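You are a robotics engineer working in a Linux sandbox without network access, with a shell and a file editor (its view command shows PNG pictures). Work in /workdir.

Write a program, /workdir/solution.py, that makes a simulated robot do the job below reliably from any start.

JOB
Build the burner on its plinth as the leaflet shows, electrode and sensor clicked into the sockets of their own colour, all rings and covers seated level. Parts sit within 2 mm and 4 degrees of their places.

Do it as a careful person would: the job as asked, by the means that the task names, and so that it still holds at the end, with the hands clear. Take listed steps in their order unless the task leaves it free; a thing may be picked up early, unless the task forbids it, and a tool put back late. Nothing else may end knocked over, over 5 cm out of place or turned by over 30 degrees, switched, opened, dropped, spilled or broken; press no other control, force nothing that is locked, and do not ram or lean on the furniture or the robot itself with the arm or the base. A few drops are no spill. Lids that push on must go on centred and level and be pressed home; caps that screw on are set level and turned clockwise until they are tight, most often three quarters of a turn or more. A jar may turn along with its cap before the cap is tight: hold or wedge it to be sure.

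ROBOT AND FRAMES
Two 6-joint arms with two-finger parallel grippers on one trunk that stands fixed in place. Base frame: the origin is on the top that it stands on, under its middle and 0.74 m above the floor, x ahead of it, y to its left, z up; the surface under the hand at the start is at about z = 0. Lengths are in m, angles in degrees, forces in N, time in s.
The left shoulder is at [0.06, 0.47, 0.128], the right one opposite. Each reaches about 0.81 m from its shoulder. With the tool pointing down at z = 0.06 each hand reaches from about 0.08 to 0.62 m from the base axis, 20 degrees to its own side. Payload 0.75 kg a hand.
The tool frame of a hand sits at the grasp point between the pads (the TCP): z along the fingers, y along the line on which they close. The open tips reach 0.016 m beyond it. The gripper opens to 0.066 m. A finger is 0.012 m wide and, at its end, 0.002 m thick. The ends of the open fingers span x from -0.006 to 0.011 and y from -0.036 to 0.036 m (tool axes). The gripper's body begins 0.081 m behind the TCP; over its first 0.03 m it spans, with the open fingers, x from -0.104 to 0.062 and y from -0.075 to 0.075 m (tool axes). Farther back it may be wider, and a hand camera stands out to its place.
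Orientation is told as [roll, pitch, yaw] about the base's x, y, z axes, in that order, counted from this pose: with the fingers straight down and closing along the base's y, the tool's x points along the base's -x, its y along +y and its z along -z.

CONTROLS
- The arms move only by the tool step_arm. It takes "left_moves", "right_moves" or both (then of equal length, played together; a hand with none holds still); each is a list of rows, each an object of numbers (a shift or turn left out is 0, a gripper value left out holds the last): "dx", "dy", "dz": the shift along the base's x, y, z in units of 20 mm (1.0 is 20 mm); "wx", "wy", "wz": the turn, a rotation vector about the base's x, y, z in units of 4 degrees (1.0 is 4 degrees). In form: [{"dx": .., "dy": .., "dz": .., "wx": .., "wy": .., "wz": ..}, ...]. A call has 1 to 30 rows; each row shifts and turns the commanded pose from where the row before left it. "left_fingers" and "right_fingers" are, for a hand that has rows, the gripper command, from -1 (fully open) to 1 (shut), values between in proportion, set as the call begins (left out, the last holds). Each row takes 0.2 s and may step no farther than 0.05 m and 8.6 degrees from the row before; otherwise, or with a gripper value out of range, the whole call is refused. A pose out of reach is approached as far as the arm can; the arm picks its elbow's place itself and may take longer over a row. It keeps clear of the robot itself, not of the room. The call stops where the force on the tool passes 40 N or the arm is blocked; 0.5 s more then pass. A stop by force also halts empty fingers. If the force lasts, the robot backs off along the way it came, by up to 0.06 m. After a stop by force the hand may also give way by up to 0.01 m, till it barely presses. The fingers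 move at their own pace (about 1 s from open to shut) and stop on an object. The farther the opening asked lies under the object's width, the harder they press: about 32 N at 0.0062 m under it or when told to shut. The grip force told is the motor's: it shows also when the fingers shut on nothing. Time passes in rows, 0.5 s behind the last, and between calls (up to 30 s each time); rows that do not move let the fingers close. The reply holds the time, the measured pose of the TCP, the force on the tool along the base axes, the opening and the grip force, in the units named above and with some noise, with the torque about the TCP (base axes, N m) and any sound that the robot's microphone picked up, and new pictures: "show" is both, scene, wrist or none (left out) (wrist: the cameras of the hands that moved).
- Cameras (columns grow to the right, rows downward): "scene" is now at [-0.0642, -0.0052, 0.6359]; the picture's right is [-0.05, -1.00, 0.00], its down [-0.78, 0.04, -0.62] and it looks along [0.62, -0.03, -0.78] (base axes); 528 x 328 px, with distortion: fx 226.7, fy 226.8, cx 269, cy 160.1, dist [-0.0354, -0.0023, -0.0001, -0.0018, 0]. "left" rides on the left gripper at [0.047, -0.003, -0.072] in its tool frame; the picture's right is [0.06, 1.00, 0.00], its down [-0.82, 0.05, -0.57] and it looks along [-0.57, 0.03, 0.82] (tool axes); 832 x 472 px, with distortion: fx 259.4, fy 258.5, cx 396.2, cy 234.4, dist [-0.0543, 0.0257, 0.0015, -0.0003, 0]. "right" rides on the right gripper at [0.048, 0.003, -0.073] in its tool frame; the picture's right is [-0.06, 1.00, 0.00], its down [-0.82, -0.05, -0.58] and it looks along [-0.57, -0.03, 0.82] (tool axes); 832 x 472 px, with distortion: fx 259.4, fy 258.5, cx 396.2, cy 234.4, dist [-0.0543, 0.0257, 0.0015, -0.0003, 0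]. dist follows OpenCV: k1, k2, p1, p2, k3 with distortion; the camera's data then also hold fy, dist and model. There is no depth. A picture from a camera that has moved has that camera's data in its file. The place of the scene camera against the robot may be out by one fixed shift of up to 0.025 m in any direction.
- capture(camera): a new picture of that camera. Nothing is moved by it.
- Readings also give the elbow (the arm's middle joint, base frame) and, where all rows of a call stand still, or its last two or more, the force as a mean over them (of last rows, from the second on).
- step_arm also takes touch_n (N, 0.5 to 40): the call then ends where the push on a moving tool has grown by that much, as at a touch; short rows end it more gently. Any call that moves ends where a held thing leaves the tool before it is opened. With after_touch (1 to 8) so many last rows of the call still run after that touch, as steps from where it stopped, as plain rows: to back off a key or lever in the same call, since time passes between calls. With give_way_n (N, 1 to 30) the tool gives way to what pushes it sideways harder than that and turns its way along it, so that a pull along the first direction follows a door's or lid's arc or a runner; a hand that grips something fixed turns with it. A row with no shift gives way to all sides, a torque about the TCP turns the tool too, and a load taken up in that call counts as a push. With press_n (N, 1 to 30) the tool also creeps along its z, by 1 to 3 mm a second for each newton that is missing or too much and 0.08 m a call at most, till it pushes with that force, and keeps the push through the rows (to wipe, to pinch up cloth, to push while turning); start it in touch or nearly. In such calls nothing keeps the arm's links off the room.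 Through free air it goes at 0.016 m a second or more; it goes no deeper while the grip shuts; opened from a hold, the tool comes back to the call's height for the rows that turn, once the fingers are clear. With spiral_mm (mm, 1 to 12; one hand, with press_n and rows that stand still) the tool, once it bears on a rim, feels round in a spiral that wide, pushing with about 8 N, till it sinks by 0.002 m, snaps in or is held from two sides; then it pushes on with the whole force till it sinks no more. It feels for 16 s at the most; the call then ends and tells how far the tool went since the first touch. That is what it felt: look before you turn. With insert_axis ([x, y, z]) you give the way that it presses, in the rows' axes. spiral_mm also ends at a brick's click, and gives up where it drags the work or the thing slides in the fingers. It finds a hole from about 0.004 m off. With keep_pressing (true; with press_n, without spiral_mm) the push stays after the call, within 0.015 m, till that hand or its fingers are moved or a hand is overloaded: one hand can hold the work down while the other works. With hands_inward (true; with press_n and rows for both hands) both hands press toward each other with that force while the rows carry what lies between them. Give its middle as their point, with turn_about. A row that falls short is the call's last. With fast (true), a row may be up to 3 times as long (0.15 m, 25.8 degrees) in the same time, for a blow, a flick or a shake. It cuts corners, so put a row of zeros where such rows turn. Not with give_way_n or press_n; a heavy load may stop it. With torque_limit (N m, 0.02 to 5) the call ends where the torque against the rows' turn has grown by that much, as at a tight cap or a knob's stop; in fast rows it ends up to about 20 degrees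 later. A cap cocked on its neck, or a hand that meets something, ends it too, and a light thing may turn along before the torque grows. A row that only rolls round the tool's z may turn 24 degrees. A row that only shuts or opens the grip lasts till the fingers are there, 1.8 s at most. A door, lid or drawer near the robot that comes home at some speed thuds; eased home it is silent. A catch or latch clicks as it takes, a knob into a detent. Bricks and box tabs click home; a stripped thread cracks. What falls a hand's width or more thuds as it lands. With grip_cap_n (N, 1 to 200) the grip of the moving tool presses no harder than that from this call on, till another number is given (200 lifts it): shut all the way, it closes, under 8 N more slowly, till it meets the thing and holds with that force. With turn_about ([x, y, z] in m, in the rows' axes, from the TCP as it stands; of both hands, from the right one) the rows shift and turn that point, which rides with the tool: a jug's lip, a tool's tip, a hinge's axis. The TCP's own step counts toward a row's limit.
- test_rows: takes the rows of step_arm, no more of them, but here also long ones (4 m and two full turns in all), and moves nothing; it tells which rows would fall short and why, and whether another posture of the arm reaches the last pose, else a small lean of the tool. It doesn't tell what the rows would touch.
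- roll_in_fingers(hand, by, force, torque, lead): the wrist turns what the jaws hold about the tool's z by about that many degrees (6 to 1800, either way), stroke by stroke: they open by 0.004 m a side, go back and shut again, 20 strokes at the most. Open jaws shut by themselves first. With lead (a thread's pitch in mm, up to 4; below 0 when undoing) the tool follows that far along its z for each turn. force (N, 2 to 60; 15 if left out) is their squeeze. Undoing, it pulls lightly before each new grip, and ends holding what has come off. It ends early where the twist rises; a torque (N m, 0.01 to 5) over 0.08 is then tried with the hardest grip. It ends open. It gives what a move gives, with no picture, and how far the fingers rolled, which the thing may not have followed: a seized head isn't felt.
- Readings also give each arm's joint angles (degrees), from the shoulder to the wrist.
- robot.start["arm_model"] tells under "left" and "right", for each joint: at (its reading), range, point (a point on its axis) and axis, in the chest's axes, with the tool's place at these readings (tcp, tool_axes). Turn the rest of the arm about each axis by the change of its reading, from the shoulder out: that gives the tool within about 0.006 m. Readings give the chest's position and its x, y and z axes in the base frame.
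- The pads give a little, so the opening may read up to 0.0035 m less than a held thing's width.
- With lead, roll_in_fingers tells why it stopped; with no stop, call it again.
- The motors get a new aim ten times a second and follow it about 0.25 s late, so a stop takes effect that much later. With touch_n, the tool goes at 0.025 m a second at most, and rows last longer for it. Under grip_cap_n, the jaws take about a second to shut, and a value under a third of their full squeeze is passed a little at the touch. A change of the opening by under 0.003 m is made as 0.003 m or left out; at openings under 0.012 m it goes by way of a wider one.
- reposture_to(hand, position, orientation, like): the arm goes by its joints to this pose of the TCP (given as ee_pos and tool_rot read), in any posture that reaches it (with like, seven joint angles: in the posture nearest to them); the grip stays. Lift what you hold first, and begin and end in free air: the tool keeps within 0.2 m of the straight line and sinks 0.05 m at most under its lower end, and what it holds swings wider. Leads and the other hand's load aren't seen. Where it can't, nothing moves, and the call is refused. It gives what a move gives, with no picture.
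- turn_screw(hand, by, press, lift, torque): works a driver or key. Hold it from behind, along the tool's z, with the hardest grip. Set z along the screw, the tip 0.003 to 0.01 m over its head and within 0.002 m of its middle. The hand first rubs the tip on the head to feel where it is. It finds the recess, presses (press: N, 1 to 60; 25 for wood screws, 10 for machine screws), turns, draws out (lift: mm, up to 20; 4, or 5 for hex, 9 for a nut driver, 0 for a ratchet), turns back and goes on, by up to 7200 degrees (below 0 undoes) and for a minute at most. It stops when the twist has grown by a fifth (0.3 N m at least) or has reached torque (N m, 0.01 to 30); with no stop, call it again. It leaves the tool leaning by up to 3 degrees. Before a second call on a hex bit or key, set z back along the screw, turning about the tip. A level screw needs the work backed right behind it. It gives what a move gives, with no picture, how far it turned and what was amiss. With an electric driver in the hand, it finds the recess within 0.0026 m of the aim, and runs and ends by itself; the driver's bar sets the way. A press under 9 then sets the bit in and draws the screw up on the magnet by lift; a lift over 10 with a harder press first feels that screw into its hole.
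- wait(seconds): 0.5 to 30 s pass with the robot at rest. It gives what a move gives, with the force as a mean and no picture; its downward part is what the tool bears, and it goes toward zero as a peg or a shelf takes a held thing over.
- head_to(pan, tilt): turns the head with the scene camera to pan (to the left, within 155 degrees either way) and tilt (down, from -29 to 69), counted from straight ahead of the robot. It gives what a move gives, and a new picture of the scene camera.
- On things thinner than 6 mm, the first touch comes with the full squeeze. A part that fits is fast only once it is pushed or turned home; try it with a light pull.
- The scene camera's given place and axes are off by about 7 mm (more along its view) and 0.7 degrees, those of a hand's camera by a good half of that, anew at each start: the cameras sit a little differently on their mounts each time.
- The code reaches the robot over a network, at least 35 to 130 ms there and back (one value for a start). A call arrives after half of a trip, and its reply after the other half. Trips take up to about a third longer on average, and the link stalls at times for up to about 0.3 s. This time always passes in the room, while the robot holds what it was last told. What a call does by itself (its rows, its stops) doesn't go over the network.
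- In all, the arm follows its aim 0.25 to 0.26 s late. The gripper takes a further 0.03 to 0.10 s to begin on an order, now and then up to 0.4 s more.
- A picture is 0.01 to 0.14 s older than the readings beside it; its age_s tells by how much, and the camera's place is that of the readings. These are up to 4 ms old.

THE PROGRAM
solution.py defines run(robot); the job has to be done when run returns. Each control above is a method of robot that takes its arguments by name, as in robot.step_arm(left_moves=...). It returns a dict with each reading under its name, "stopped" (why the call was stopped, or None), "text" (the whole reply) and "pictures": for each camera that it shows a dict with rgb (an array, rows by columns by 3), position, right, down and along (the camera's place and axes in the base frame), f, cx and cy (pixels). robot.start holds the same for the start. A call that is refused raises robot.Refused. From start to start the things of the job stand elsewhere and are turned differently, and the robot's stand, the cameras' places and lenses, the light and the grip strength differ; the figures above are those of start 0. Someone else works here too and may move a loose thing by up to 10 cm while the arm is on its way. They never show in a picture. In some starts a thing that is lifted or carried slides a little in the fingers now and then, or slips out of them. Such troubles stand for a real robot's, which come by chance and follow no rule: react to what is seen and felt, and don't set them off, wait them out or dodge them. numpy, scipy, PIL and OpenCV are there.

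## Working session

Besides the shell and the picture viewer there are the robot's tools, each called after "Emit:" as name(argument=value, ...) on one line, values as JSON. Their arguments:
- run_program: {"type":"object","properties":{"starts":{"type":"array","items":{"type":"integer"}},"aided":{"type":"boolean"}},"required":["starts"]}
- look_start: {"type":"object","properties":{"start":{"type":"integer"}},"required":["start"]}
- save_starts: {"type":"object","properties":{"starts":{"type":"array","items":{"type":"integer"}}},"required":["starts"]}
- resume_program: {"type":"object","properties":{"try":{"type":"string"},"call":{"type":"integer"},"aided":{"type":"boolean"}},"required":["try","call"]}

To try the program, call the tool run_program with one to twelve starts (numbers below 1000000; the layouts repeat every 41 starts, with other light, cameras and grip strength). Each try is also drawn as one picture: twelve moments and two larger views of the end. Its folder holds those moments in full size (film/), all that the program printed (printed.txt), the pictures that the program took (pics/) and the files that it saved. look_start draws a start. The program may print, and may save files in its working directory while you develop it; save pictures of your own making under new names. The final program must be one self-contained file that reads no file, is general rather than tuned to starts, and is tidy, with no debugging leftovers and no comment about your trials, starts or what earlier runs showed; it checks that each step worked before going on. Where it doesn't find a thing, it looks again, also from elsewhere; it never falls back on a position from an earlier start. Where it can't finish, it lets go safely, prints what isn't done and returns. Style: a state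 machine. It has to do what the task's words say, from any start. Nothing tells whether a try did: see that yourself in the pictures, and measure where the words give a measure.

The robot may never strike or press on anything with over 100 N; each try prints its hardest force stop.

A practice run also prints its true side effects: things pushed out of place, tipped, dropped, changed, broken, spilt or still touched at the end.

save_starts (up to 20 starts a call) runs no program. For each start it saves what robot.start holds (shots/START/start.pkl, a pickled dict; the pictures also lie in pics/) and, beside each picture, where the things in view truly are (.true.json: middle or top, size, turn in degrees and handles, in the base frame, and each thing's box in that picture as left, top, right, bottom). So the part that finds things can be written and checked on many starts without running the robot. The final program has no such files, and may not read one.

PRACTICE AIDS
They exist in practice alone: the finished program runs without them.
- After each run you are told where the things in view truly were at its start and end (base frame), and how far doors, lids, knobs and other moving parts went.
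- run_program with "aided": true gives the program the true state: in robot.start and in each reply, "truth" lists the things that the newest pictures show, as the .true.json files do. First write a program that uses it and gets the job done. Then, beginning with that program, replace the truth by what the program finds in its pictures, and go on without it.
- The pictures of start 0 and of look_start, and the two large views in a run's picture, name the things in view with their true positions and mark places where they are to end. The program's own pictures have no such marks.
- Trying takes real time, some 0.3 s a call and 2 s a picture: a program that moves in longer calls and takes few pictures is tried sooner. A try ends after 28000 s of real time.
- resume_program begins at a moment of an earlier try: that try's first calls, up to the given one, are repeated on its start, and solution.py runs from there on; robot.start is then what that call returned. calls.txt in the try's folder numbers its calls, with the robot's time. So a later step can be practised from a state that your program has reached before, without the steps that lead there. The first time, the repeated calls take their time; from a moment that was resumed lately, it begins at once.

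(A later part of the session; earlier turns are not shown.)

```bash
cd /workdir; cat src/i_plan.py src/a_math.py src/c_parts.py; cat t77.py; cat ex17.py
```

```text
# ---------------------------------------------------------------- choosing how to grip and how to set down

PAD = np.array([3.0, 0, 11.0]) * MM
SPARES = np.array([7, 4.5, 3]) * MM


class Room:
    """Rates poses of a hand by how easily the arm reaches them and how much room there is round it."""

    GAPS = ((1, 12.0), (2, 3.0), (3, 1.0), (5, 0.3))

    def __init__(self, table, without=None):
        self.chart, self.travel_height = table.chart, table.travel_height()
        relief = table.relief(without)
        self.reliefs = [cv2.dilate(relief, cv2.getStructuringElement(cv2.MORPH_ELLIPSE, (2 * cells + 1,) * 2))
                        for cells, _ in self.GAPS]

    def crowding(self, tools, opening):
        fingers, body = (points @ tools[:, :3, :3].transpose(0, 2, 1) + tools[:, None, :3, 3] for points in hand_points(opening))
        cells, costs = self.chart.cells(fingers), 0
        for relief, (_, weight) in zip(self.reliefs, self.GAPS):
            depths = (relief[cells] - fingers[..., 2] + 1.5 * MM).clip(0, 4 * MM) / (4 * MM)
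            costs = costs + weight * (depths.max(1) + 4 * depths.mean(1))
        low = (self.reliefs[-1][self.chart.cells(body)] - body[..., 2]).max(1) + 0.015
        far = (body[..., 0] - 0.72 * body[..., 2]).max(1) - 0.46
        return costs + (low.clip(0) / 0.005) ** 2 + (far.clip(0) / 0.03) ** 2

    def openings(self, tools, width):
        """For each pose the best opening round a thing that wide, and its cost."""
        openings = np.minimum(width + 2 * SPARES, WIDEST)
        costs = np.array([self.crowding(tools, opening) + index for index, opening in enumerate(openings)])
        return openings[costs.argmin(0)], costs.min(0)

    def strain(self, arm, tools):
        joints, margins = arm.solve(tools)
        above = tools.copy()
        above[:, 2, 3] = self.travel_height + 0.035
        margins = np.minimum(margins, arm.solve(above, joints)[1])
        costs = (12 * DEG / margins.clip(DEG)) ** 2 + (joints[:, 3] / (35 * DEG)) ** 2 + (joints[:, 5] / (110 * DEG)) ** 2
        wrists = (tools[:, :2, 3] - 0.2 * tools[:, :2, 2])[:, None]
        forearms = wrists + np.linspace(0, 0.5, 6)[:, None] * (arm.pivots[0, :2] - wrists)
        by_trunk = (0.2 - np.linalg.norm(forearms, axis=2).min(1)).clip(0)
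        return np.where(margins > 2 * DEG, costs + (by_trunk / 0.015) ** 2, np.inf)


def grips_on(part):
    """Ways to hold the part, as poses of the tool in its frame, each with a cost; the fingers close along its y."""
    leans = np.arange(-60, 61, 5) if part.lies() else np.arange(-30, 31, 6)
    for flip in (0, np.pi) if part.by_wall else (0,):
        for lean in leans * DEG:
            for back in (0, 3.5 * MM) if part.lies() else (0,):
                grip = hand_pose(part.grip_point, flip, -lean) @ pose(-PAD - UP * back)
                yield grip, ((lean - part.lean) / (18 * DEG)) ** 2 + back / (2 * MM)


def plan_grasps(table, part):
    """Ways (arm, tool pose in the part's frame, opening) to take the part so that it can be set down, best first."""
    spins = np.arange(0, 360, 7.5) * DEG
    before, after = Room(table), Room(table, part)
    seats = table.bench.plinth @ part.seats(spins)
    plans = []
    for grip, cost in grips_on(part):
        picks, places = spun(part.frame, spins) @ grip, seats @ grip
        openings, crowding = before.openings(picks, part.width)
        taking, setting = cost + crowding + part.staleness(picks), after.openings(places, part.width)[1]
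        for arm in table.bench.arms:
            placing = setting + after.strain(arm, places)
            costs = taking + before.strain(arm, picks) + (placing if part.shape is HEAD else placing.min())
            plans += [(costs[i], arm, level_pose(0, 0, 0, spins[i]) @ grip, openings[i]) for i in np.argsort(costs)[:13:4]]
    return ranked(plans)


def plan_presses(table, part):
    """Ways (arm, tool pose in the part's frame, opening) to take a pin by its tip, best first."""
    room, opening = Room(table, part), 18 * MM
    leans, spins = np.array(list(itertools.product(range(0, 31, 6), range(0, 360, 15)))).T * DEG
    tools = np.array([hand_pose(carry(part.frame, PIN_TIP), spin, -lean) @ pose(-PAD) for lean, spin in zip(leans, spins)])
    costs = room.crowding(tools, opening) + (leans / (7 * DEG)) ** 2
    return ranked([(cost, arm, inverse(part.frame) @ tool, opening)
                   for arm in table.bench.arms for cost, tool in zip(costs + room.strain(arm, tools), tools)])


def ranked(plans):
    plans = sorted((plan for plan in plans if np.isfinite(plan[0])), key=lambda plan: plan[0])
    trace('plans', [(round(float(c), 1), a.side, round(tilt_of(g @ pose(axes=FINGERS_DOWN)) / DEG), round(o / MM)) for c, a, g, o in plans[:4]])
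    if not plans:
        raise Trouble('it is out of reach')
    return [plan[1:] for plan in plans]


def plan_seats(table, part, arm, held):
    """The part's poses in the plinth's frame in which the arm can set it down as it holds it, best first."""
    seats = part.seats(np.zeros(1) if part.shape is HEAD else np.arange(0, 360, 5) * DEG)
    tools, room = table.bench.plinth @ seats @ inverse(held), Room(table, part)
    costs = room.openings(tools, part.width)[1] + room.strain(arm, tools) + part.staleness(tools)
    trace('seats', np.round(np.sort(costs)[:3], 1))
    return [seats[i] for i in np.argsort(costs) if np.isfinite(costs[i])]
import collections
import copy
import functools
import itertools
import re

import cv2
import numpy as np
from scipy.linalg import eigh
from scipy.optimize import least_squares
from scipy.spatial.transform import Rotation

MM = 0.001
DEG = np.pi / 180
UP = np.array([0.0, 0.0, 1.0])
UNITS = np.repeat((MM, DEG), 3)
FINGERS_DOWN = np.diag([-1.0, 1.0, -1.0])


# ---------------------------------------------------------------- rigid motions

def turn(vector):
    return cv2.Rodrigues(np.asarray(vector, float))[0]


def turn_vector(matrix):
    return Rotation.from_matrix(matrix).as_rotvec()


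def pose(place=(0, 0, 0), axes=None):
    result = np.eye(4)
    result[:3, 3] = place
    if axes is not None:
        result[:3, :3] = axes
    return result


def level_pose(x, y, z, yaw=0.0):
    return pose((x, y, z), turn(UP * yaw))


def spun(frame, angles):
    return np.array([frame @ level_pose(0, 0, 0, angle) for angle in angles])


def hand_pose(place, yaw, pitch=0.0):
    return pose(place, turn(UP * yaw) @ turn([0, pitch, 0]) @ FINGERS_DOWN)


def inverse(frame):
    return pose(-frame[:3, :3].T @ frame[:3, 3], frame[:3, :3].T)


def carry(frame, points):
    return np.asarray(points, float) @ frame[:3, :3].T + frame[:3, 3]


def nudged(frame, step):
    """The frame shifted by step[:3] and turned about its origin by step[3:], both in the outer axes."""
    return pose(frame[:3, 3] + step[:3], turn(step[3:]) @ frame[:3, :3])


def shifted(frame, shift):
    return pose(frame[:3, 3] + shift, frame[:3, :3])


def gap(goal, frame):
    """The step for which nudged(frame, step) is the goal; also for stacks of frames."""
    turned = turn_vector(goal[..., :3, :3] @ np.swapaxes(frame[..., :3, :3], -1, -2))
    return np.concatenate([goal[..., :3, 3] - frame[..., :3, 3], turned], -1)


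def cross_matrix(v):
    return np.array([[0, -v[2], v[1]], [v[2], 0, -v[0]], [-v[1], v[0], 0.0]])


def wrap(angle):
    return (angle + np.pi) % (2 * np.pi) - np.pi


def yaw_of(frame):
    return np.arctan2(frame[1, 0], frame[0, 0])


def tilt_of(frame):
    return np.arccos(np.clip(frame[2, 2], -1, 1))


def unit(v):
    return v / (np.linalg.norm(v, axis=-1, keepdims=True) + 1e-12)


def squared_up(columns):
    return Rotation.from_matrix(np.array(columns, float).T).as_matrix()



# ---------------------------------------------------------------- the burner and the fingers

SOCKETS = ((-32.55, 0), (0, 32.55))
STANDS = np.array([(x, y, 31.5) for x in (-68, 68) for y in (-68, 68)]) * MM

PLINTH_RINGS = [((0, 0), [(58.8, 31), (58.8, 45), (51.5, 45), (50.1, 43.45), (50.1, 32)]),
                ((0, 0), [(17.8, 32), (17.8, 45), (12.35, 45), (11.2, 43.6), (11.2, 32)])]
PLINTH_SOCKETS = [(socket, [(7.45, 32), (7.45, 42.45), (2.75, 42.45), (0, 42.3)]) for socket in SOCKETS]
PLINTH = Shape(PLINTH_RINGS + PLINTH_SOCKETS, rectangle(92, 92, 30.8))
PLINTH_PLAIN = Shape(PLINTH_RINGS, rectangle(92, 92, 30.8))
PLINTH_AFAR = Shape(PLINTH_RINGS, rectangle(92, 92, 30.8) + rectangle(100, 100, 27))
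PLINTH_KEYS = Shape(PLINTH_SOCKETS)
PLINTH_BLOCK = Shape(lines=rectangle(101, 101, 32))
HOLDER = Shape(lines=rectangle(50, 12.5, 23))
HOLDER_PLACES = ((30, 0, 13), (-30, 0, 13))
HOLDER_TOP = Shape([(place[:2], [(0, 22.5), (12.5, 22.5)]) for place in HOLDER_PLACES])

PIN = Shape([((0, 0), [(0, 0), (2.2, 0), (2.2, 10), (5.1, 10), (5.1, 32.7), (3, 37.9), (1.3, 37.9), (1.3, 45), (0, 45)])])
PIN_TIP = np.array([0, 0, 44.0]) * MM
TUBE = Shape([((0, 0), [(7.05, 0), (9.7, 0), (10.85, 1.2), (10.85, 10.5), (13.5, 10.5), (13.5, 31.6), (12.1, 34), (9.4, 34),
                        (7.05, 0)])])
BRASS_RING = Shape([((0, 0), [(48.2, 1.3), (49.5, 0), (60, 0), (60, 12.6), (59, 14), (49.5, 14), (48.2, 12.7), (48.2, 1.3)])])
BLACK_RING = Shape([((0, 0), [(42.75, 0), (46.4, 0), (46.4, 6), (62.5, 6), (62.5, 10), (60.15, 12.6), (42.75, 13), (42.75, 0)])])
CROWN = Shape([((0, 0), [(14.3, 0), (22, 0), (22, 17.5), (21.4, 19), (15.4, 19), (14.3, 17.5), (14.3, 0)])])
COVER = Shape([((0, 0), [(0, 0), (13.1, 0), (13.1, 6.3), (24.5, 6.3), (24.5, 12.6), (0, 15)])], smooth=True)

HEAD_RIM = ((0, 0), [(43.3, 0), (50, 0), (50, 6), (60, 6), (60, 16), (47, 16), (47, 20.9), (45.9, 22), (43.3, 22), (43.3, 0)])
HEAD_HUB = ((0, 0), [(14.2, 7), (20.6, 7), (20.6, 16.2), (15.25, 16.2), (14.2, 14.5), (14.2, 7)])
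HEAD_EYELETS = [(socket, [(5.6, 8.9), (11.6, 8.9), (11.6, 14.9), (7.1, 14.9), (5.6, 13.25), (5.6, 8.9)]) for socket in SOCKETS]
HEAD_SPOKES = [[turn(UP * angle * DEG) @ (radius, side, 14.5) for radius in (22, 41)]
               for angle in (15, 135, 255, 315) for side in (-2.7, 2.7)]
HEAD = Shape([HEAD_RIM, HEAD_HUB] + HEAD_EYELETS, HEAD_SPOKES)
HEAD_ROUND = Shape([HEAD_RIM, HEAD_HUB])
HEAD_KEYS = Shape(HEAD_EYELETS, HEAD_SPOKES)

FINGER = np.array([(15.8, 17.6, -20.0), (8.6, 2.1, 16.0), (8.6, 0.2, 16.0), (-1.3, 0.2, 16.0), (-23.4, 6.3, -45.2)])
WIDEST = 0.066


def finger_corners(opening):
    """For both fingers the corners (mm, tool frame) of the contour that the hand's camera sees."""
    return [(FINGER + (0, opening / MM / 2, 0)) * (1, side, 1) for side in (1, -1)]


def finger_shape(opening):
    return Shape(lines=[(corners[i], corners[i + 1]) for corners in finger_corners(opening) for i in (0, 2, 3)])


def hand_points(opening):
    """Points (tool frame) all round both fingers, and on the front of the gripper's body."""
    fingers = []
    for back in (0, 3, 6, 10, 15, 21, 28, 36, 48, 62):
        left, right = -1.3 - 0.37 * back, 8.6 + 0.2 * back
        for x in np.linspace(left, right, 4 + back // 8):
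            for y in np.linspace(0.2 + 0.09 * back, 2.1 + 0.43 * back, 2 + back // 12):
                fingers += [(x, side * (opening / MM / 2 + y), 16 - back) for side in (1, -1)]
    body = itertools.product(np.linspace(-104, 62, 7), np.linspace(-75, 75, 7), [-76])
    return np.array(fingers) * MM, np.array(list(body) + [(65, 0, -62)]) * MM
from ds import *
import dv
TRUE=pickle.load(open('drops_true.pkl','rb'))
last=None
for d in dataset(eval(sys.argv[1])):
    t,part=d['table'],d['part'];T=TRUE.get((d['st'],d['name']))
    if t is not last: t.search_all(d['first']);last=t;F={p.name:p.frame for p in t.parts}
    for p in t.parts: p.frame=F[p.name]
    t.earlier_views=d['O'];part.taken_from=part.frame;t.track_down(part,d['N']);place=part.middle()
    line=f"{d['st']} {d['name'][:5]} tilt {tilt_of(T)/DEG:.0f} guess {np.linalg.norm((place-d['p'])[:2])/MM:.0f}"
    if part.shape is TUBE and len(d['C'])>1:
        t0=time.time();s=part.rummage(place,t.floors(part,place),t.cluttered(d['C'][:5]));part.frame=s.frame
        line+=f" m {s.match:.2f} d {np.linalg.norm(part.middle(s.frame)-part.middle(T))/MM:.1f} a {np.arccos(np.clip(s.frame[:3,2]@T[:3,2],-1,1))/DEG:.0f} {time.time()-t0:.0f}s"
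    else: part.frame=T
    try:
        P=plan_grasps(t,part);line+=f' plan {P[0][0].side} tool tilt {tilt_of(part.frame@P[0][1]@pose(axes=FINGERS_DOWN))/DEG:.0f} lean {tilt_of(P[0][1]@pose(axes=FINGERS_DOWN))/DEG:.0f} open {P[0][2]/MM:.0f} crowd {Room(t).openings((part.frame@P[0][1])[None],part.width)[1][0]:.1f}'
    except Trouble as e: line+=' '+str(e)
    part.taken_from=None
    print(line,flush=True)
# practice: each pin and the tube is let fall once, somewhere on its way
def run(robot):
    job = Job(robot)
    rng = np.random.default_rng(int(abs(robot.start['left_ee_pos'][0] + robot.start['right_ee_pos'][1]) * 1e4))
    dropped = set()
    real_lift, real_choose = job.lift, job.choose
    def lift():
        part, arm = job.part, job.arm
        if part.name in dropped: return real_lift()
        dropped.add(part.name)
        start = arm.tool()
        up = job.table.travel_height() - part.frame[2, 3]
        if rng.random() < 0.6:
            arm.glide(shifted(start, UP * up * rng.uniform(0.3, 1)), 6 * MM)
        else:
            arm.glide(shifted(start, UP * up), 6 * MM)
            way = (job.bench.plinth[:3, 3] - start[:3, 3]) * (1, 1, 0) * rng.uniform(0.1, 0.9)
            arm.swing(shifted(arm.tool(), way))
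        trace('DROP', part.name, job.hold.place()[:3, 3])
        arm.grip(WIDEST)
        job.hold.check()
    def choose():
        return job.finish if job.table.parts[2].placed else real_choose()
    job.lift, job.choose = lift, choose
    job.run()
```

```bash
cd /workdir; cat src/e_arm.py src/f_bench.py
```

```text
# ---------------------------------------------------------------- the arms

class Trouble(Exception):
    """A step did not work out."""


class Ear:
    """Counts by their sounds how many pins are latched: a latch snaps as it takes and pops as it lets go."""

    def __init__(self):
        self.latched = 0

    def listen(self, reply):
        for sound in re.findall(r'snap|pop', ' '.join(re.findall(r'heard:.*', reply['text']))):
            self.latched = min(self.latched + 1, len(SOCKETS)) if sound == 'snap' else max(self.latched - 1, 0)
        trace('heard', re.findall(r'heard:.*', reply['text']), self.latched) if 'heard' in reply['text'] else None
        return reply


class Arm:
    """One arm with its gripper and camera. Poses are true ones, as far as base, offsets, flange and mount are known.

    The joints are soft and sticky: each stays put while its aim is within PLAY of it, and a small step
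    ends within SCATTER of where it should. STIFFNESS is in N m per radian.
    """

    JOINTS = [0, 1, 3, 4, 5, 6]
    SHOULDER, WRIST = np.eye(6)[1], [3, 4]
    PLAY = np.array([0.2, 1.2, 0.35, 0.2, 0.2, 0.2]) * DEG
    SCATTER = np.array([0.05, 0, 0, 0.1, 0.15, 0.15]) * DEG
    STIFFNESS = np.array([230.0, 230.0, 450.0, 130.0, 130.0, 130.0])
    BEARING = 0.9 * DEG
    LOWEST = np.array([-160, -95, 18, -120, 25, -165]) * DEG
    HIGHEST = np.array([160, 66, 165, 120, 122, 165]) * DEG

    def __init__(self, robot, side, ear):
        self.robot, self.side, self.ear = robot, side, ear
        self.sign = 1 if side == 'left' else -1
        model, chest = robot.start['arm_model'][side], np.array(robot.start['chest position'])
        self.model_joints = np.array(model['at'])[self.JOINTS] * DEG
        self.model_tool = pose(np.array(model['tcp']) + chest, squared_up(model['tool_axes']))
        self.pivots = np.array(model['point'])[self.JOINTS] + chest
        self.axes = unit(np.array(model['axis'])[self.JOINTS])
        self.set_errors(np.zeros(18))
        self.drag = self.PLAY[1]
        self.read(robot.start)
        self.nominal_mount = inverse(self.reading) @ View(robot.start['pictures'][side]).frame
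        self.mount = self.nominal_mount
        self.aim = self.joints
        self.command = pose(self.reading[:3, 3], FINGERS_DOWN)
        self.sag = gap(self.reading, self.command)

    def set_errors(self, errors):
        """Take these errors of the joints' readings, of the flange's pose and of the base's pose, six each."""
        self.errors, self.offsets = errors, errors[:6]
        self.flange = nudged(np.eye(4), errors[6:12])
        self.base = nudged(pose(self.pivots[0]), errors[12:]) @ pose(-self.pivots[0])

    def kinematics(self, joints):
        """The tool's frame as the motors tell it, and its Jacobian, for one or many sets of joint angles."""
        frame = np.broadcast_to(np.eye(4), joints.shape[:-1] + (4, 4))
        axes, pivots = [], []
        for axis, pivot, angle in zip(self.axes, self.pivots, np.moveaxis(joints - self.model_joints, -1, 0)):
            axes.append(frame[..., :3, :3] @ axis)
            pivots.append(frame[..., :3, :3] @ pivot + frame[..., :3, 3])
            twist = pose(np.cross(pivot, axis), cross_matrix(axis)) - np.diag([0, 0, 0, 1])
            angle = angle[..., None, None]
            frame = frame @ (np.eye(4) + np.sin(angle) * twist + (1 - np.cos(angle)) * (twist @ twist))
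        frame = frame @ self.model_tool
        axes, levers = np.stack(axes, -2), frame[..., None, :3, 3] - np.stack(pivots, -2)
        return frame, np.swapaxes(np.concatenate([np.cross(axes, levers), axes], -1), -1, -2)

    def tool(self, joints=None):
        return self.base @ self.kinematics((self.joints if joints is None else joints) + self.offsets)[0] @ self.flange

    def heading(self, places):
        return np.arctan2(places[..., 1] - self.pivots[0, 1], places[..., 0] - self.pivots[0, 0])

    def outward(self, frame):
        """The level direction away from the trunk or from this arm's base, whichever is nearer."""
        return unit(min(((frame[:3, 3] - place) * (1, 1, 0) for place in (0, self.pivots[0])), key=np.linalg.norm))

    def solve(self, goals, seeds=None):
        """Joint angles for one or many tool poses, and by how much they keep inside the limits (below 0: no way)."""
        goals = inverse(self.base) @ np.asarray(goals) @ inverse(self.flange)
        joints = seeds
        if seeds is None:
            heading = self.heading(goals[..., :3, 3])
            joints = np.zeros(heading.shape + (6,)) + np.array([0, 15, 75, 0, 80, 0]) * DEG
            joints[..., 0] = heading * self.axes[0, 2]
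            roll = wrap(heading - np.arctan2(-goals[..., 0, 1], goals[..., 1, 1]))
            joints[..., 5] = roll * self.axes[0, 2]
        for _ in range(20):
            frames, jacobians = self.kinematics(joints + self.offsets)
            errors = gap(goals, frames)
            reached = np.abs(errors).max(-1) < 1e-5
            if reached.all():
                break
            transposed = np.swapaxes(jacobians, -1, -2)
            steps = np.linalg.solve(transposed @ jacobians + 1e-6 * np.eye(6), transposed @ errors[..., None])[..., 0]
            joints = joints + steps / np.maximum(1, np.abs(steps).max(-1, keepdims=True) / 0.3)
        joints = wrap(joints)
        return joints, np.where(reached, np.minimum(joints - self.LOWEST, self.HIGHEST - joints).min(-1), -1.0)

    def read(self, reply):
        """Take in a reply; the joint angles are refined by the tool's pose, which is told more finely."""
        turned = Rotation.from_euler('xyz', reply[self.side + '_tool_rot'], degrees=True).as_matrix()
        self.reading = pose(reply[self.side + '_ee_pos'], turned @ FINGERS_DOWN)
        self.opening = reply[self.side + '_opening']
        self.force = np.array(reply[self.side + '_contact_force'])
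        joints = np.array(reply[self.side + '_joint angles'])[self.JOINTS] * DEG
        frame, jacobian = self.kinematics(joints)
        weights = np.array([10.0] * 3 + [1.0] * 3)
        self.joints = joints + np.linalg.lstsq(np.vstack([jacobian * weights[:, None], np.eye(6)]),
                                               np.r_[gap(self.reading, frame) * weights, np.zeros(6)], rcond=None)[0]

    def rows_to(self, aims, split=True):
        """The rows that take the joints' aim through the given ones, and the command that they end on."""
        rows, command = [], self.command
        for frame in self.kinematics(np.array(aims))[0]:
            step = gap(nudged(frame, -self.sag), command)
            command = nudged(command, step)
            count = int(max(np.linalg.norm(step[:3]) / 0.049, np.linalg.norm(step[3:]) / (8.4 * DEG))) * split + 1
            row = np.r_[step[:3] / 0.02, step[3:] / (4 * DEG)] / count
            rows += [dict(zip(('dx', 'dy', 'dz', 'wx', 'wy', 'wz'), row.tolist()))] * count
        return rows, command

    def send(self, aims, in_touch=False, **options):
        """Play the aims. In free air, what the joints then lag behind by more than their play is put down to sag."""
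        rows, command = self.rows_to(aims)
        for first in range(0, len(rows), 30):
            last = first + 30 >= len(rows)
            reply = self.robot.step_arm(**{self.side + '_moves': rows[first:first + 30]}, **(options if last else {}))
            self.read(self.ear.listen(reply))
            if reply['stopped'] or 'out of reach' in reply['text']:
                trace('!!', reply['stopped'], [line[:200] for line in reply['text'].split('\n') if 'reach' in line])
                self.command, self.aim, self.sag = self.reading, self.joints, np.zeros(6)
                if in_touch or np.linalg.norm(gap(self.tool(aims[-1]), self.tool())[:3]) < 0.015:
                    return reply
                raise Trouble('the arm was stopped on its way')
        self.command, self.aim = command, np.array(aims[-1])
        if not in_touch:
            self.aim = self.joints + np.clip(self.aim - self.joints, -self.PLAY, self.PLAY)
            self.sag = gap(self.kinematics(self.aim)[0], self.command)
        return reply

    def led(self, path):
        """Aims that run ahead of a path of joint angles by the joints' play."""
        steps = np.diff(np.vstack([self.joints, path]), axis=0)
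        return path + self.PLAY * np.clip(steps / (0.1 * DEG), -1, 1)

    def line_to(self, goal, start, stride):
        """Joint angles along the straight line from the start's joint angles to a tool pose."""
        origin = self.tool(start)
        way = gap(goal, origin)
        count = int(max(np.linalg.norm(way[:3]) / stride, np.linalg.norm(way[3:]) / (5 * DEG))) + 1
        frames = [nudged(origin, way * (i + 1) / count) for i in range(count)]
        return self.solve(frames, np.tile(start, (count, 1)))[0]

    def arc_to(self, goal, start):
        """Joint angles that swing from the start's to a tool pose, with the tool in a flat arch."""
        end, origin = self.solve(goal)[0], self.tool(start)
        distance = np.linalg.norm(goal[:3, 3] - origin[:3, 3])
        count = int(max(distance / 0.03, np.abs(end - start).max() / (7 * DEG))) + 3
        shares = (1 - np.cos(np.pi * np.arange(1, count + 1) / count)) / 2
        path = start + np.outer(shares, end - start)
        frames = self.tool(path)
        arch = min(0.1 * distance, 0.02) * np.sin(np.pi * shares)
        frames[:, 2, 3] = origin[2, 3] + shares * (goal[2, 3] - origin[2, 3]) + arch
        arched, margins = self.solve(frames, path)
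        return np.where(margins[:, None] > 0, arched, path)

    def glide(self, goal, stride=0.012, **options):
        return self.send(self.led(self.line_to(goal, self.joints, stride)), **options)

    def swing(self, goal, **options):
        reply = self.send(self.led(self.arc_to(goal, self.joints)), **options)
        trace('swing', self.side, fmt(gap(goal, self.tool())), 'q', np.round(self.joints / DEG))
        return reply

    def allows(self, *goals, margin=0.0):
        """Whether the robot finds the way through these poses in reach and clear of itself, by that margin."""
        goals = [shifted(goal, -margin * self.outward(goal)) for goal in goals]
        path = self.arc_to(goals[0], self.joints)
        for goal in goals[1:]:
            path = np.vstack([path, self.line_to(goal, path[-1], 0.03)])
        rows = self.rows_to(path[::-(len(path) // 30 + 1)][::-1], split=False)[0]
        text = self.ear.listen(self.robot.test_rows(**{self.side + '_moves': rows}))['text']
        trace('allows', text) if 'fall short' in text else None
        return 'fall short' not in text

    def dipped(self, carried, height, joints=None):
        """The joint angles at which the shoulder alone brings a frame that rides with the tool to that height."""
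        joints = self.joints if joints is None else joints
        for _ in range(4):
            place = (self.tool(joints) @ carried)[:3, 3]
            joints = joints + self.SHOULDER * (place[2] - height) / np.linalg.norm(place[:2] - self.pivots[0, :2])
        return joints

    def lower_shoulder(self, angle):
        count = int(abs(angle) / (0.3 * DEG)) + 1
        self.send([self.aim + self.SHOULDER * angle * (i + 1) / count for i in range(count)], in_touch=True)

    def ease_shoulder(self):
        """Take the shoulder's aim back into its play, so that it neither creeps on nor bears down."""
        self.send([np.where(self.SHOULDER, self.joints + self.drag - 0.8 * self.PLAY, self.aim)], in_touch=True)

    def hover(self, carried, height):
        """Come down to that height through free air by the shoulder alone; what it then lags by is its drag."""
        for _ in range(5):
            way = (self.dipped(carried, height) - self.joints)[1]
            if way < 0.13 * DEG:
                break
            self.lower_shoulder(way)
            self.drag = np.clip((self.aim - self.joints)[1], 0.6 * DEG, 2 * DEG)
        trace('hover', round(((self.tool() @ carried)[2, 3] - height) / MM, 1), _, 'drag', round(self.drag / DEG, 2))

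    def dip(self, carried, height):
        """From hovering go on down by the shoulder alone, so that the other joints stay as they are."""
        self.lower_shoulder((self.dipped(carried, height) - self.aim)[1] + self.drag)

    def sink(self, carried, height):
        """Dip to that height in steps that bear down only lightly, till there or held up."""
        trace_history = []
        for _ in range(6):
            before, way = self.joints, (self.dipped(carried, height) - self.joints)[1]
            self.lower_shoulder(before[1] + self.drag + min(way, self.BEARING) - self.aim[1])
            trace_history.append(round(float((self.joints - before)[1] / DEG), 2))
            if way < self.BEARING or (self.joints - before)[1] < 0.2 * self.BEARING:
                break
        trace('sink', trace_history, self.force)

    def slide(self, goal, carried, height):
        """Dip through the goal and on to that height, or till held up, in short steps that the wrist keeps plumb."""
        trace_history = []
        for _ in range(20):
            now, lags = (self.tool() @ carried)[2, 3], self.aim - self.joints
            trace_history.append((round((now - height) / MM), round(float(np.hypot(*gap(goal, self.tool() @ carried)[:2]) / MM), 1)))
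            if now < height + 2 * MM or lags[1] > self.drag + self.BEARING:
                break
            ahead = self.tool(self.dipped(carried, min(now - 3 * MM, goal[2, 3]))) @ carried
            step = np.zeros(6)
            step[self.WRIST] = self.wrist_turns() @ (goal - ahead)[:2, 3]
            lead = np.clip(lags * np.sign(step), 0.7 * self.PLAY, 2 * self.PLAY)
            aim = np.where(np.abs(step) > 0.1 * DEG, self.joints + step + np.sign(step) * lead, self.aim)
            aim[1] = self.joints[1] + max(lags[1], self.drag) + self.BEARING / 2
            self.send([(self.aim + aim) / 2, aim], in_touch=True)
        trace('slide', *trace_history)

    def wrist_turns(self):
        """The matrix that turns a level shift of the tool into turns of the wrist's first two joints."""
        return np.linalg.inv(self.kinematics(self.joints)[1][:2, self.WRIST])

    def stir(self):
        """While the shoulder bears down, lead the tool round a spiral with the wrist; tells whether it then sank."""
        start, wrist, across = self.joints, self.WRIST, self.wrist_turns()
        for index in range(1, 16):
            radius, angle = min(1 + 0.15 * index, 2.6) * MM * (index < 15), index * 65 * DEG
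            aim, goal = self.aim.copy(), start[wrist] + across @ (radius * np.cos(angle), radius * np.sin(angle))
            aim[wrist] = goal + self.PLAY[wrist] * np.sign(goal - self.joints[wrist])
            self.send([aim], in_touch=True)
            if (self.joints - start)[1] > 0.4 * self.BEARING:
                trace('stir', index, round(float((self.joints - start)[1] / DEG), 2))
                return True
        trace('stir failed', round(float((self.joints - start)[1] / DEG), 2))
        return False

    def rise(self, height):
        """Go up by about that much by the shoulder alone."""
        start = np.where(self.SHOULDER, self.joints - self.PLAY, self.aim)
        way = self.dipped(np.eye(4), self.tool()[2, 3] + height) - self.joints
        self.send([start + way * share for share in np.linspace(0, 1, 5)], in_touch=True)

    def steer(self, goal, carried, yaw_margin):
        """Turn base and wrist a little, so that a dip takes a frame that rides with the tool through the goal."""
        weights = 1 / np.array([0.6 * MM] * 3 + [1.3 * DEG, 1.3 * DEG, yaw_margin])
        trace_history = []
        for reluctance in np.linspace(1, 5, 12):
            joints = self.dipped(carried, goal[2, 3])
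            tool = self.tool(joints)
            error = gap(goal, tool @ carried) * weights
            trace_history.append((round(float(np.linalg.norm(error[:3]) * 0.6), 1), round(float(np.linalg.norm(error[3:])), 1)))
            jacobian = self.kinematics(joints + self.offsets)[1]
            jacobian[:3] -= cross_matrix(tool[:3, :3] @ carried[:3, 3]) @ jacobian[3:]
            step = self.sparing_step(jacobian * weights[:, None], error, reluctance)
            if not step.any():
                break
            trace_history.append(''.join(map(str, np.flatnonzero(step))))
            lead = np.maximum((self.aim - self.joints) * np.sign(step), 0.7 * self.PLAY)
            self.send([np.where(step, self.joints + step + np.sign(step) * lead, self.aim)], in_touch=True)
        trace('steer', *trace_history, fmt(error / weights))

    def sparing_step(self, jacobian, error, reluctance):
        """The step of base and wrist that leaves the least error, counting a cost for each joint that is moved."""
        costs = reluctance * (0.25 + 0.5 * (jacobian ** 2).sum(0) * self.SCATTER ** 2)
        choices = []
        for base, *wrist in itertools.product((False, True), repeat=4):
            used = np.array([base, True, False, *wrist])
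            step, columns = np.zeros(6), jacobian[:, used]
            step[used] = np.linalg.solve(columns.T @ columns + np.eye(used.sum()) * 0.03 / DEG ** 2, columns.T @ error)
            choices.append((((error - jacobian @ step) ** 2).sum() + costs[used].sum(), step))
        return min(choices, key=lambda choice: choice[0])[1] * (1 - self.SHOULDER)

    def press(self, force):
        """Aim the soft joints further on, so that the tool bears down harder by that force."""
        way = self.kinematics(self.joints)[1][:3].T @ (-force * UP) / self.STIFFNESS
        self.send([self.aim + way / 2, self.aim + way], in_touch=True)

    def relax(self):
        self.send([(self.aim + self.joints) / 2, self.joints], in_touch=True)

    def fingers(self, width):
        return {self.side + '_fingers': float(np.clip(1 - 2 * width / WIDEST, -1, 1))}

    def grip(self, width):
        self.send([self.aim], in_touch=True, **self.fingers(width))
        trace('grip', width, self.opening)

    def look(self):
        reply = self.send([self.aim], in_touch=True, show='wrist')
        view = View(reply['pictures'][self.side])
        view.arm, view.joints, view.opening = self, self.joints, self.opening
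        self.place(view)
        trace_view(view)
        return view

    def place(self, view):
        """Give a picture of this hand its true camera frame, and mask the fingers in it."""
        view.frame = self.mount
        fingers = []
        for corners, outward in zip(finger_corners(view.opening), (1, -1)):
            pixels = view.pixels(corners * MM)
            edge = view.middle[0] + 1500 * outward
            fingers.append([(edge, pixels[0, 1] - 25), pixels[0] + (60 * outward, -5), *pixels,
                            4 * pixels[4] - 3 * pixels[3], (edge, 2000)])
        view.mask(fingers)
        view.frame = self.tool(view.joints) @ self.mount


# ---------------------------------------------------------------- finding the plinth and truing the arms on it

def find_square(views, shape, doubt):
    """The best fit of a shape with the plinth's outline anywhere on the table, up to quarter turns."""
    frames = Chart(3 * MM).spots(PLINTH_AFAR, [level_pose(0, 0, 0, yaw * DEG) for yaw in range(0, 90, 3)], views, 3)
    return max((fit(shape, frame, views, [0.01, 0.01, doubt, 100 * doubt * DEG, 100 * doubt * DEG, 3 * DEG]) for frame in frames),
               key=lambda sighting: sighting.match)


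class Bench:
    """Both arms, trued on the plinth, and the plinth's frame."""

    # Stations from which a hand looks at the plinth: distance, spin, lean outward and lean sideways.
    FAR_STATIONS = ((0.17, 20, 12, 0), (0.12, 80, 5, 0))
    NEAR_STATIONS = ((0.08, 90, 0, 18), (0.08, 10, 30, 0), (0.07, -80, 0, 0), (0.08, -20, 8, -18))

    def __init__(self, robot):
        self.robot, self.ear = robot, Ear()
        self.arms = [Arm(robot, side, self.ear) for side in ('left', 'right')]
        self.plinth = None
        self.views, self.bearings = [], {}

    def park(self, arm):
        """Lift the hand and take it to its own side, out of the way."""
        goal = hand_pose((0.24, 0.42 * arm.sign, 0.24), 0.0)
        if np.linalg.norm(gap(goal, arm.tool())[:3]) < 0.05:
            return
        if arm.tool()[2, 3] < 0.12:
            arm.rise(0.135 - arm.tool()[2, 3])
        for _ in range(3):
            if arm.tool()[2, 3] > 0.11 and arm.allows(goal):
                break
            arm.glide(shifted(arm.tool(), 0.04 * UP + 0.03 * arm.outward(arm.tool())), in_touch=True)
        arm.swing(goal)

    def make_way(self, arm):
        self.park(next(other for other in self.arms if other is not arm))

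    def station(self, arm, target, distance, spin, lean, side_lean=0):
        """A pose in easy reach whose fingers point at the target, or as near to it as the arm gets."""
        heading = arm.heading(target)
        outward = np.array([np.cos(heading), np.sin(heading), 0])
        axes = (turn(UP * heading) @ turn([side_lean * DEG, -lean * DEG, 0])
                @ turn(UP * spin * DEG * arm.sign) @ FINGERS_DOWN)
        goals = [pose(target - distance * axes[:, 2] + outward * way * MM, axes)
                 for way in sorted(range(-200, 150, 10), key=abs)]
        return goals[int(np.argmax(arm.solve(goals)[1] > 6 * DEG))]

    def calibrate(self):
        """True both arms on the plinth, which has to stay where it is meanwhile."""
        self.views, self.bearings = [], {}
        for arm in self.arms:
            arm.set_errors(np.zeros(18))
        self.plinth = before = self.spot_plinth()
        for arm in self.arms:
            self.true_arm(arm)
        if np.linalg.norm(gap(self.spot_plinth(), before)[:2]) > 6 * MM:
            raise Trouble('the plinth was moved')
        self.views = list(self.bearings)
        self.turn_to_sockets()
        trace_keep(self)

    def spot_plinth(self):
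        """The plinth's rough pose as the scene camera sees it, turning the head if need be."""
        for arm in self.arms:
            self.park(arm)
        for pan in (0, 20, -20):
            view = View(self.robot.head_to(pan=pan, tilt=54)['pictures']['scene'])
            seen = find_square([view], PLINTH_AFAR, 0.01)
            trace('scene', round(seen.match, 2), seen.frame[:3, 3], yaw_of(seen.frame) / DEG)
            if seen.match > 0.3:
                return level_pose(*seen.frame[:2, 3], 0, yaw_of(seen.frame))
        raise Trouble('the plinth was not found')

    def true_arm(self, arm):
        """Look at the plinth from several sides to learn where this hand and its camera really are."""
        self.make_way(arm)
        for stations, doubt in ((self.FAR_STATIONS, 0.06), (self.NEAR_STATIONS, 0.025)):
            for station in stations:
                goal = self.station(arm, carry(self.plinth, (0, 0, 0.045)), *station)
                if arm.allows(goal):
                    arm.swing(goal)
                    self.views.append(arm.look())
            own = [view for view in self.views if view.arm is arm]
            self.find_mount(arm, own)
            for view in own:
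                if view not in self.bearings:
                    self.take_bearing(view, doubt)
            misfit = self.adjust()
        if misfit > 1 * MM or sum(view in self.bearings for view in own) < 4:
            raise Trouble(f'the {arm.side} arm could not be trued on the plinth')

    def find_mount(self, arm, views):
        """The fingers show in every picture of a hand; where they do tells how its camera is mounted."""
        for view in views:
            view.frame = arm.nominal_mount
            view.mask([])
        shape = finger_shape(views[0].opening)
        seen = best_fit(shape, around(np.eye(4), grid(14 * MM, 1.4 * MM, 18 * MM, 2 * MM)), views, [0.01] * 3 + [0.3 * DEG] * 3)
        arm.mount = inverse(seen.frame) @ arm.nominal_mount
        trace('mount', arm.side, round(seen.match, 2), fmt(gap(seen.frame, np.eye(4))))
        for view in views:
            arm.place(view)

    def take_bearing(self, view, doubt):
        """Measure the plinth's pose in one picture, searching that far round where it is expected."""
        frame, spread = self.plinth, [0.01] * 3 + [4 * DEG] * 3
        if doubt:
            shifts = grid(doubt, doubt / 16, 0.45 * doubt, 0.11 * doubt)
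            frame = best_fit(PLINTH_PLAIN, around(frame, shifts), [view], spread, 4, WIDE).frame
        jolts = around(frame, grid(0, 1, 3 * MM, 1.5 * MM), grid(3 * DEG, 0.75 * DEG, 1.5 * DEG, 0.75 * DEG), 45 * MM)
        seen = best_fit(PLINTH_PLAIN, jolts, [view], spread, 3)
        trace('bearing', view.arm.side, round(seen.match, 2), seen.count, fmt(gap(seen.frame, self.plinth)))
        self.bearings.pop(view, None)
        if seen.match > 0.3 and seen.count > 150:
            scatter = np.linalg.inv(seen.certainty + 1e-3 * np.eye(6)) + np.diag([0.1 * MM] * 3 + [0.03 * DEG] * 3) ** 2
            self.bearings[view] = (view.frame, seen.frame, np.linalg.inv(np.linalg.cholesky(scatter)))

    def adjust(self):
        """Fit the arms' errors and the plinth's pose to all bearings; tells the typical misfit that is left."""
        doubts = np.r_[np.array([0.8, 0.6, 0.8, 2.3, 2.3, 2.3]) * DEG, [0.5 * MM] * 3, [0.3 * DEG] * 3,
                       6 * MM, 6 * MM, 1.5 * MM, 0.3 * DEG, 0.3 * DEG, 0.1 * DEG]
        start = self.plinth

        def misfits(values):
            for arm, errors in zip(self.arms, values[3:].reshape(2, 18) * doubts):
                arm.set_errors(errors)
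            self.plinth = nudged(start, np.array([values[0], values[1], 0, 0, 0, 5 * values[2]]) * 0.01)
            return [gap(camera @ inverse(view.arm.tool(view.joints) @ view.arm.mount) @ self.plinth, seen)
                    for view, (camera, seen, _) in self.bearings.items()]

        def residuals(values):
            weighted = [weight @ misfit for misfit, (_, _, weight) in zip(misfits(values), self.bearings.values())]
            return np.concatenate(weighted + [values[:3] / 4, values[3:]])

        first = np.concatenate([np.zeros(3)] + [arm.errors / doubts for arm in self.arms])
        left = misfits(least_squares(residuals, first, loss='soft_l1', f_scale=2, ftol=1e-4).x)
        for view in self.views:
            view.arm.place(view)
        trace('adjust', self.plinth[:2, 3], round(yaw_of(self.plinth) / DEG, 2), *[f'{np.round(a.offsets / DEG, 2)} {fmt(a.errors[6:12])} {fmt(a.errors[12:])}' for a in self.arms], *['\n      ' + fmt(m) for m in left])
        return np.median([np.linalg.norm(misfit[:3]) for misfit in left]) if left else np.inf

    def turn_to_sockets(self):
        """Of the plinth's four quarter turns, take the one at which its sockets lie where the model has them."""
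        quarters = [self.plinth @ level_pose(0, 0, 0, quarter * np.pi / 2) for quarter in range(4)]
        self.plinth = max(quarters, key=lambda frame: fit(PLINTH_KEYS, frame, self.views, [1e-4] * 6, (1.5,)).match)
        trace('quarter', yaw_of(self.plinth) / DEG, [round(fit(PLINTH_KEYS, frame, self.views, [1e-4] * 6, (1.5,)).match, 2) for frame in quarters])

    def survey(self, arm, sideways):
        """Pictures from high up that cover this arm's half of the table."""
        self.make_way(arm)
        views = []
        for x, y, lean in ((0.22, 0.15, -10), (0.2, 0.3, -5), (0.33, 0.3, 0), (0.36, 0.3, 15)):
            goal = hand_pose((x, (y + sideways) * arm.sign, 0.26), 0.0, -lean * DEG)
            if arm.allows(goal):
                arm.swing(goal)
                views.append(arm.look())
        return views

    def look_round(self, arm, place, count=2):
        """So many close pictures of a place, from different sides."""
        self.make_way(arm)
        views = []
        for station in ((0, 8, 18), (0, 8, -18), (0, -12, 10), (0, 25, 0), (60, 0, 0), (-60, 0, 0)):
            goal = self.station(arm, place, 0.085, *station)
            if len(views) < count and arm.allows(goal):
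                arm.swing(goal, **arm.fingers(WIDEST))
                views.append(arm.look())
        if not views:
            raise Trouble('no camera gets near it')
        return views
```

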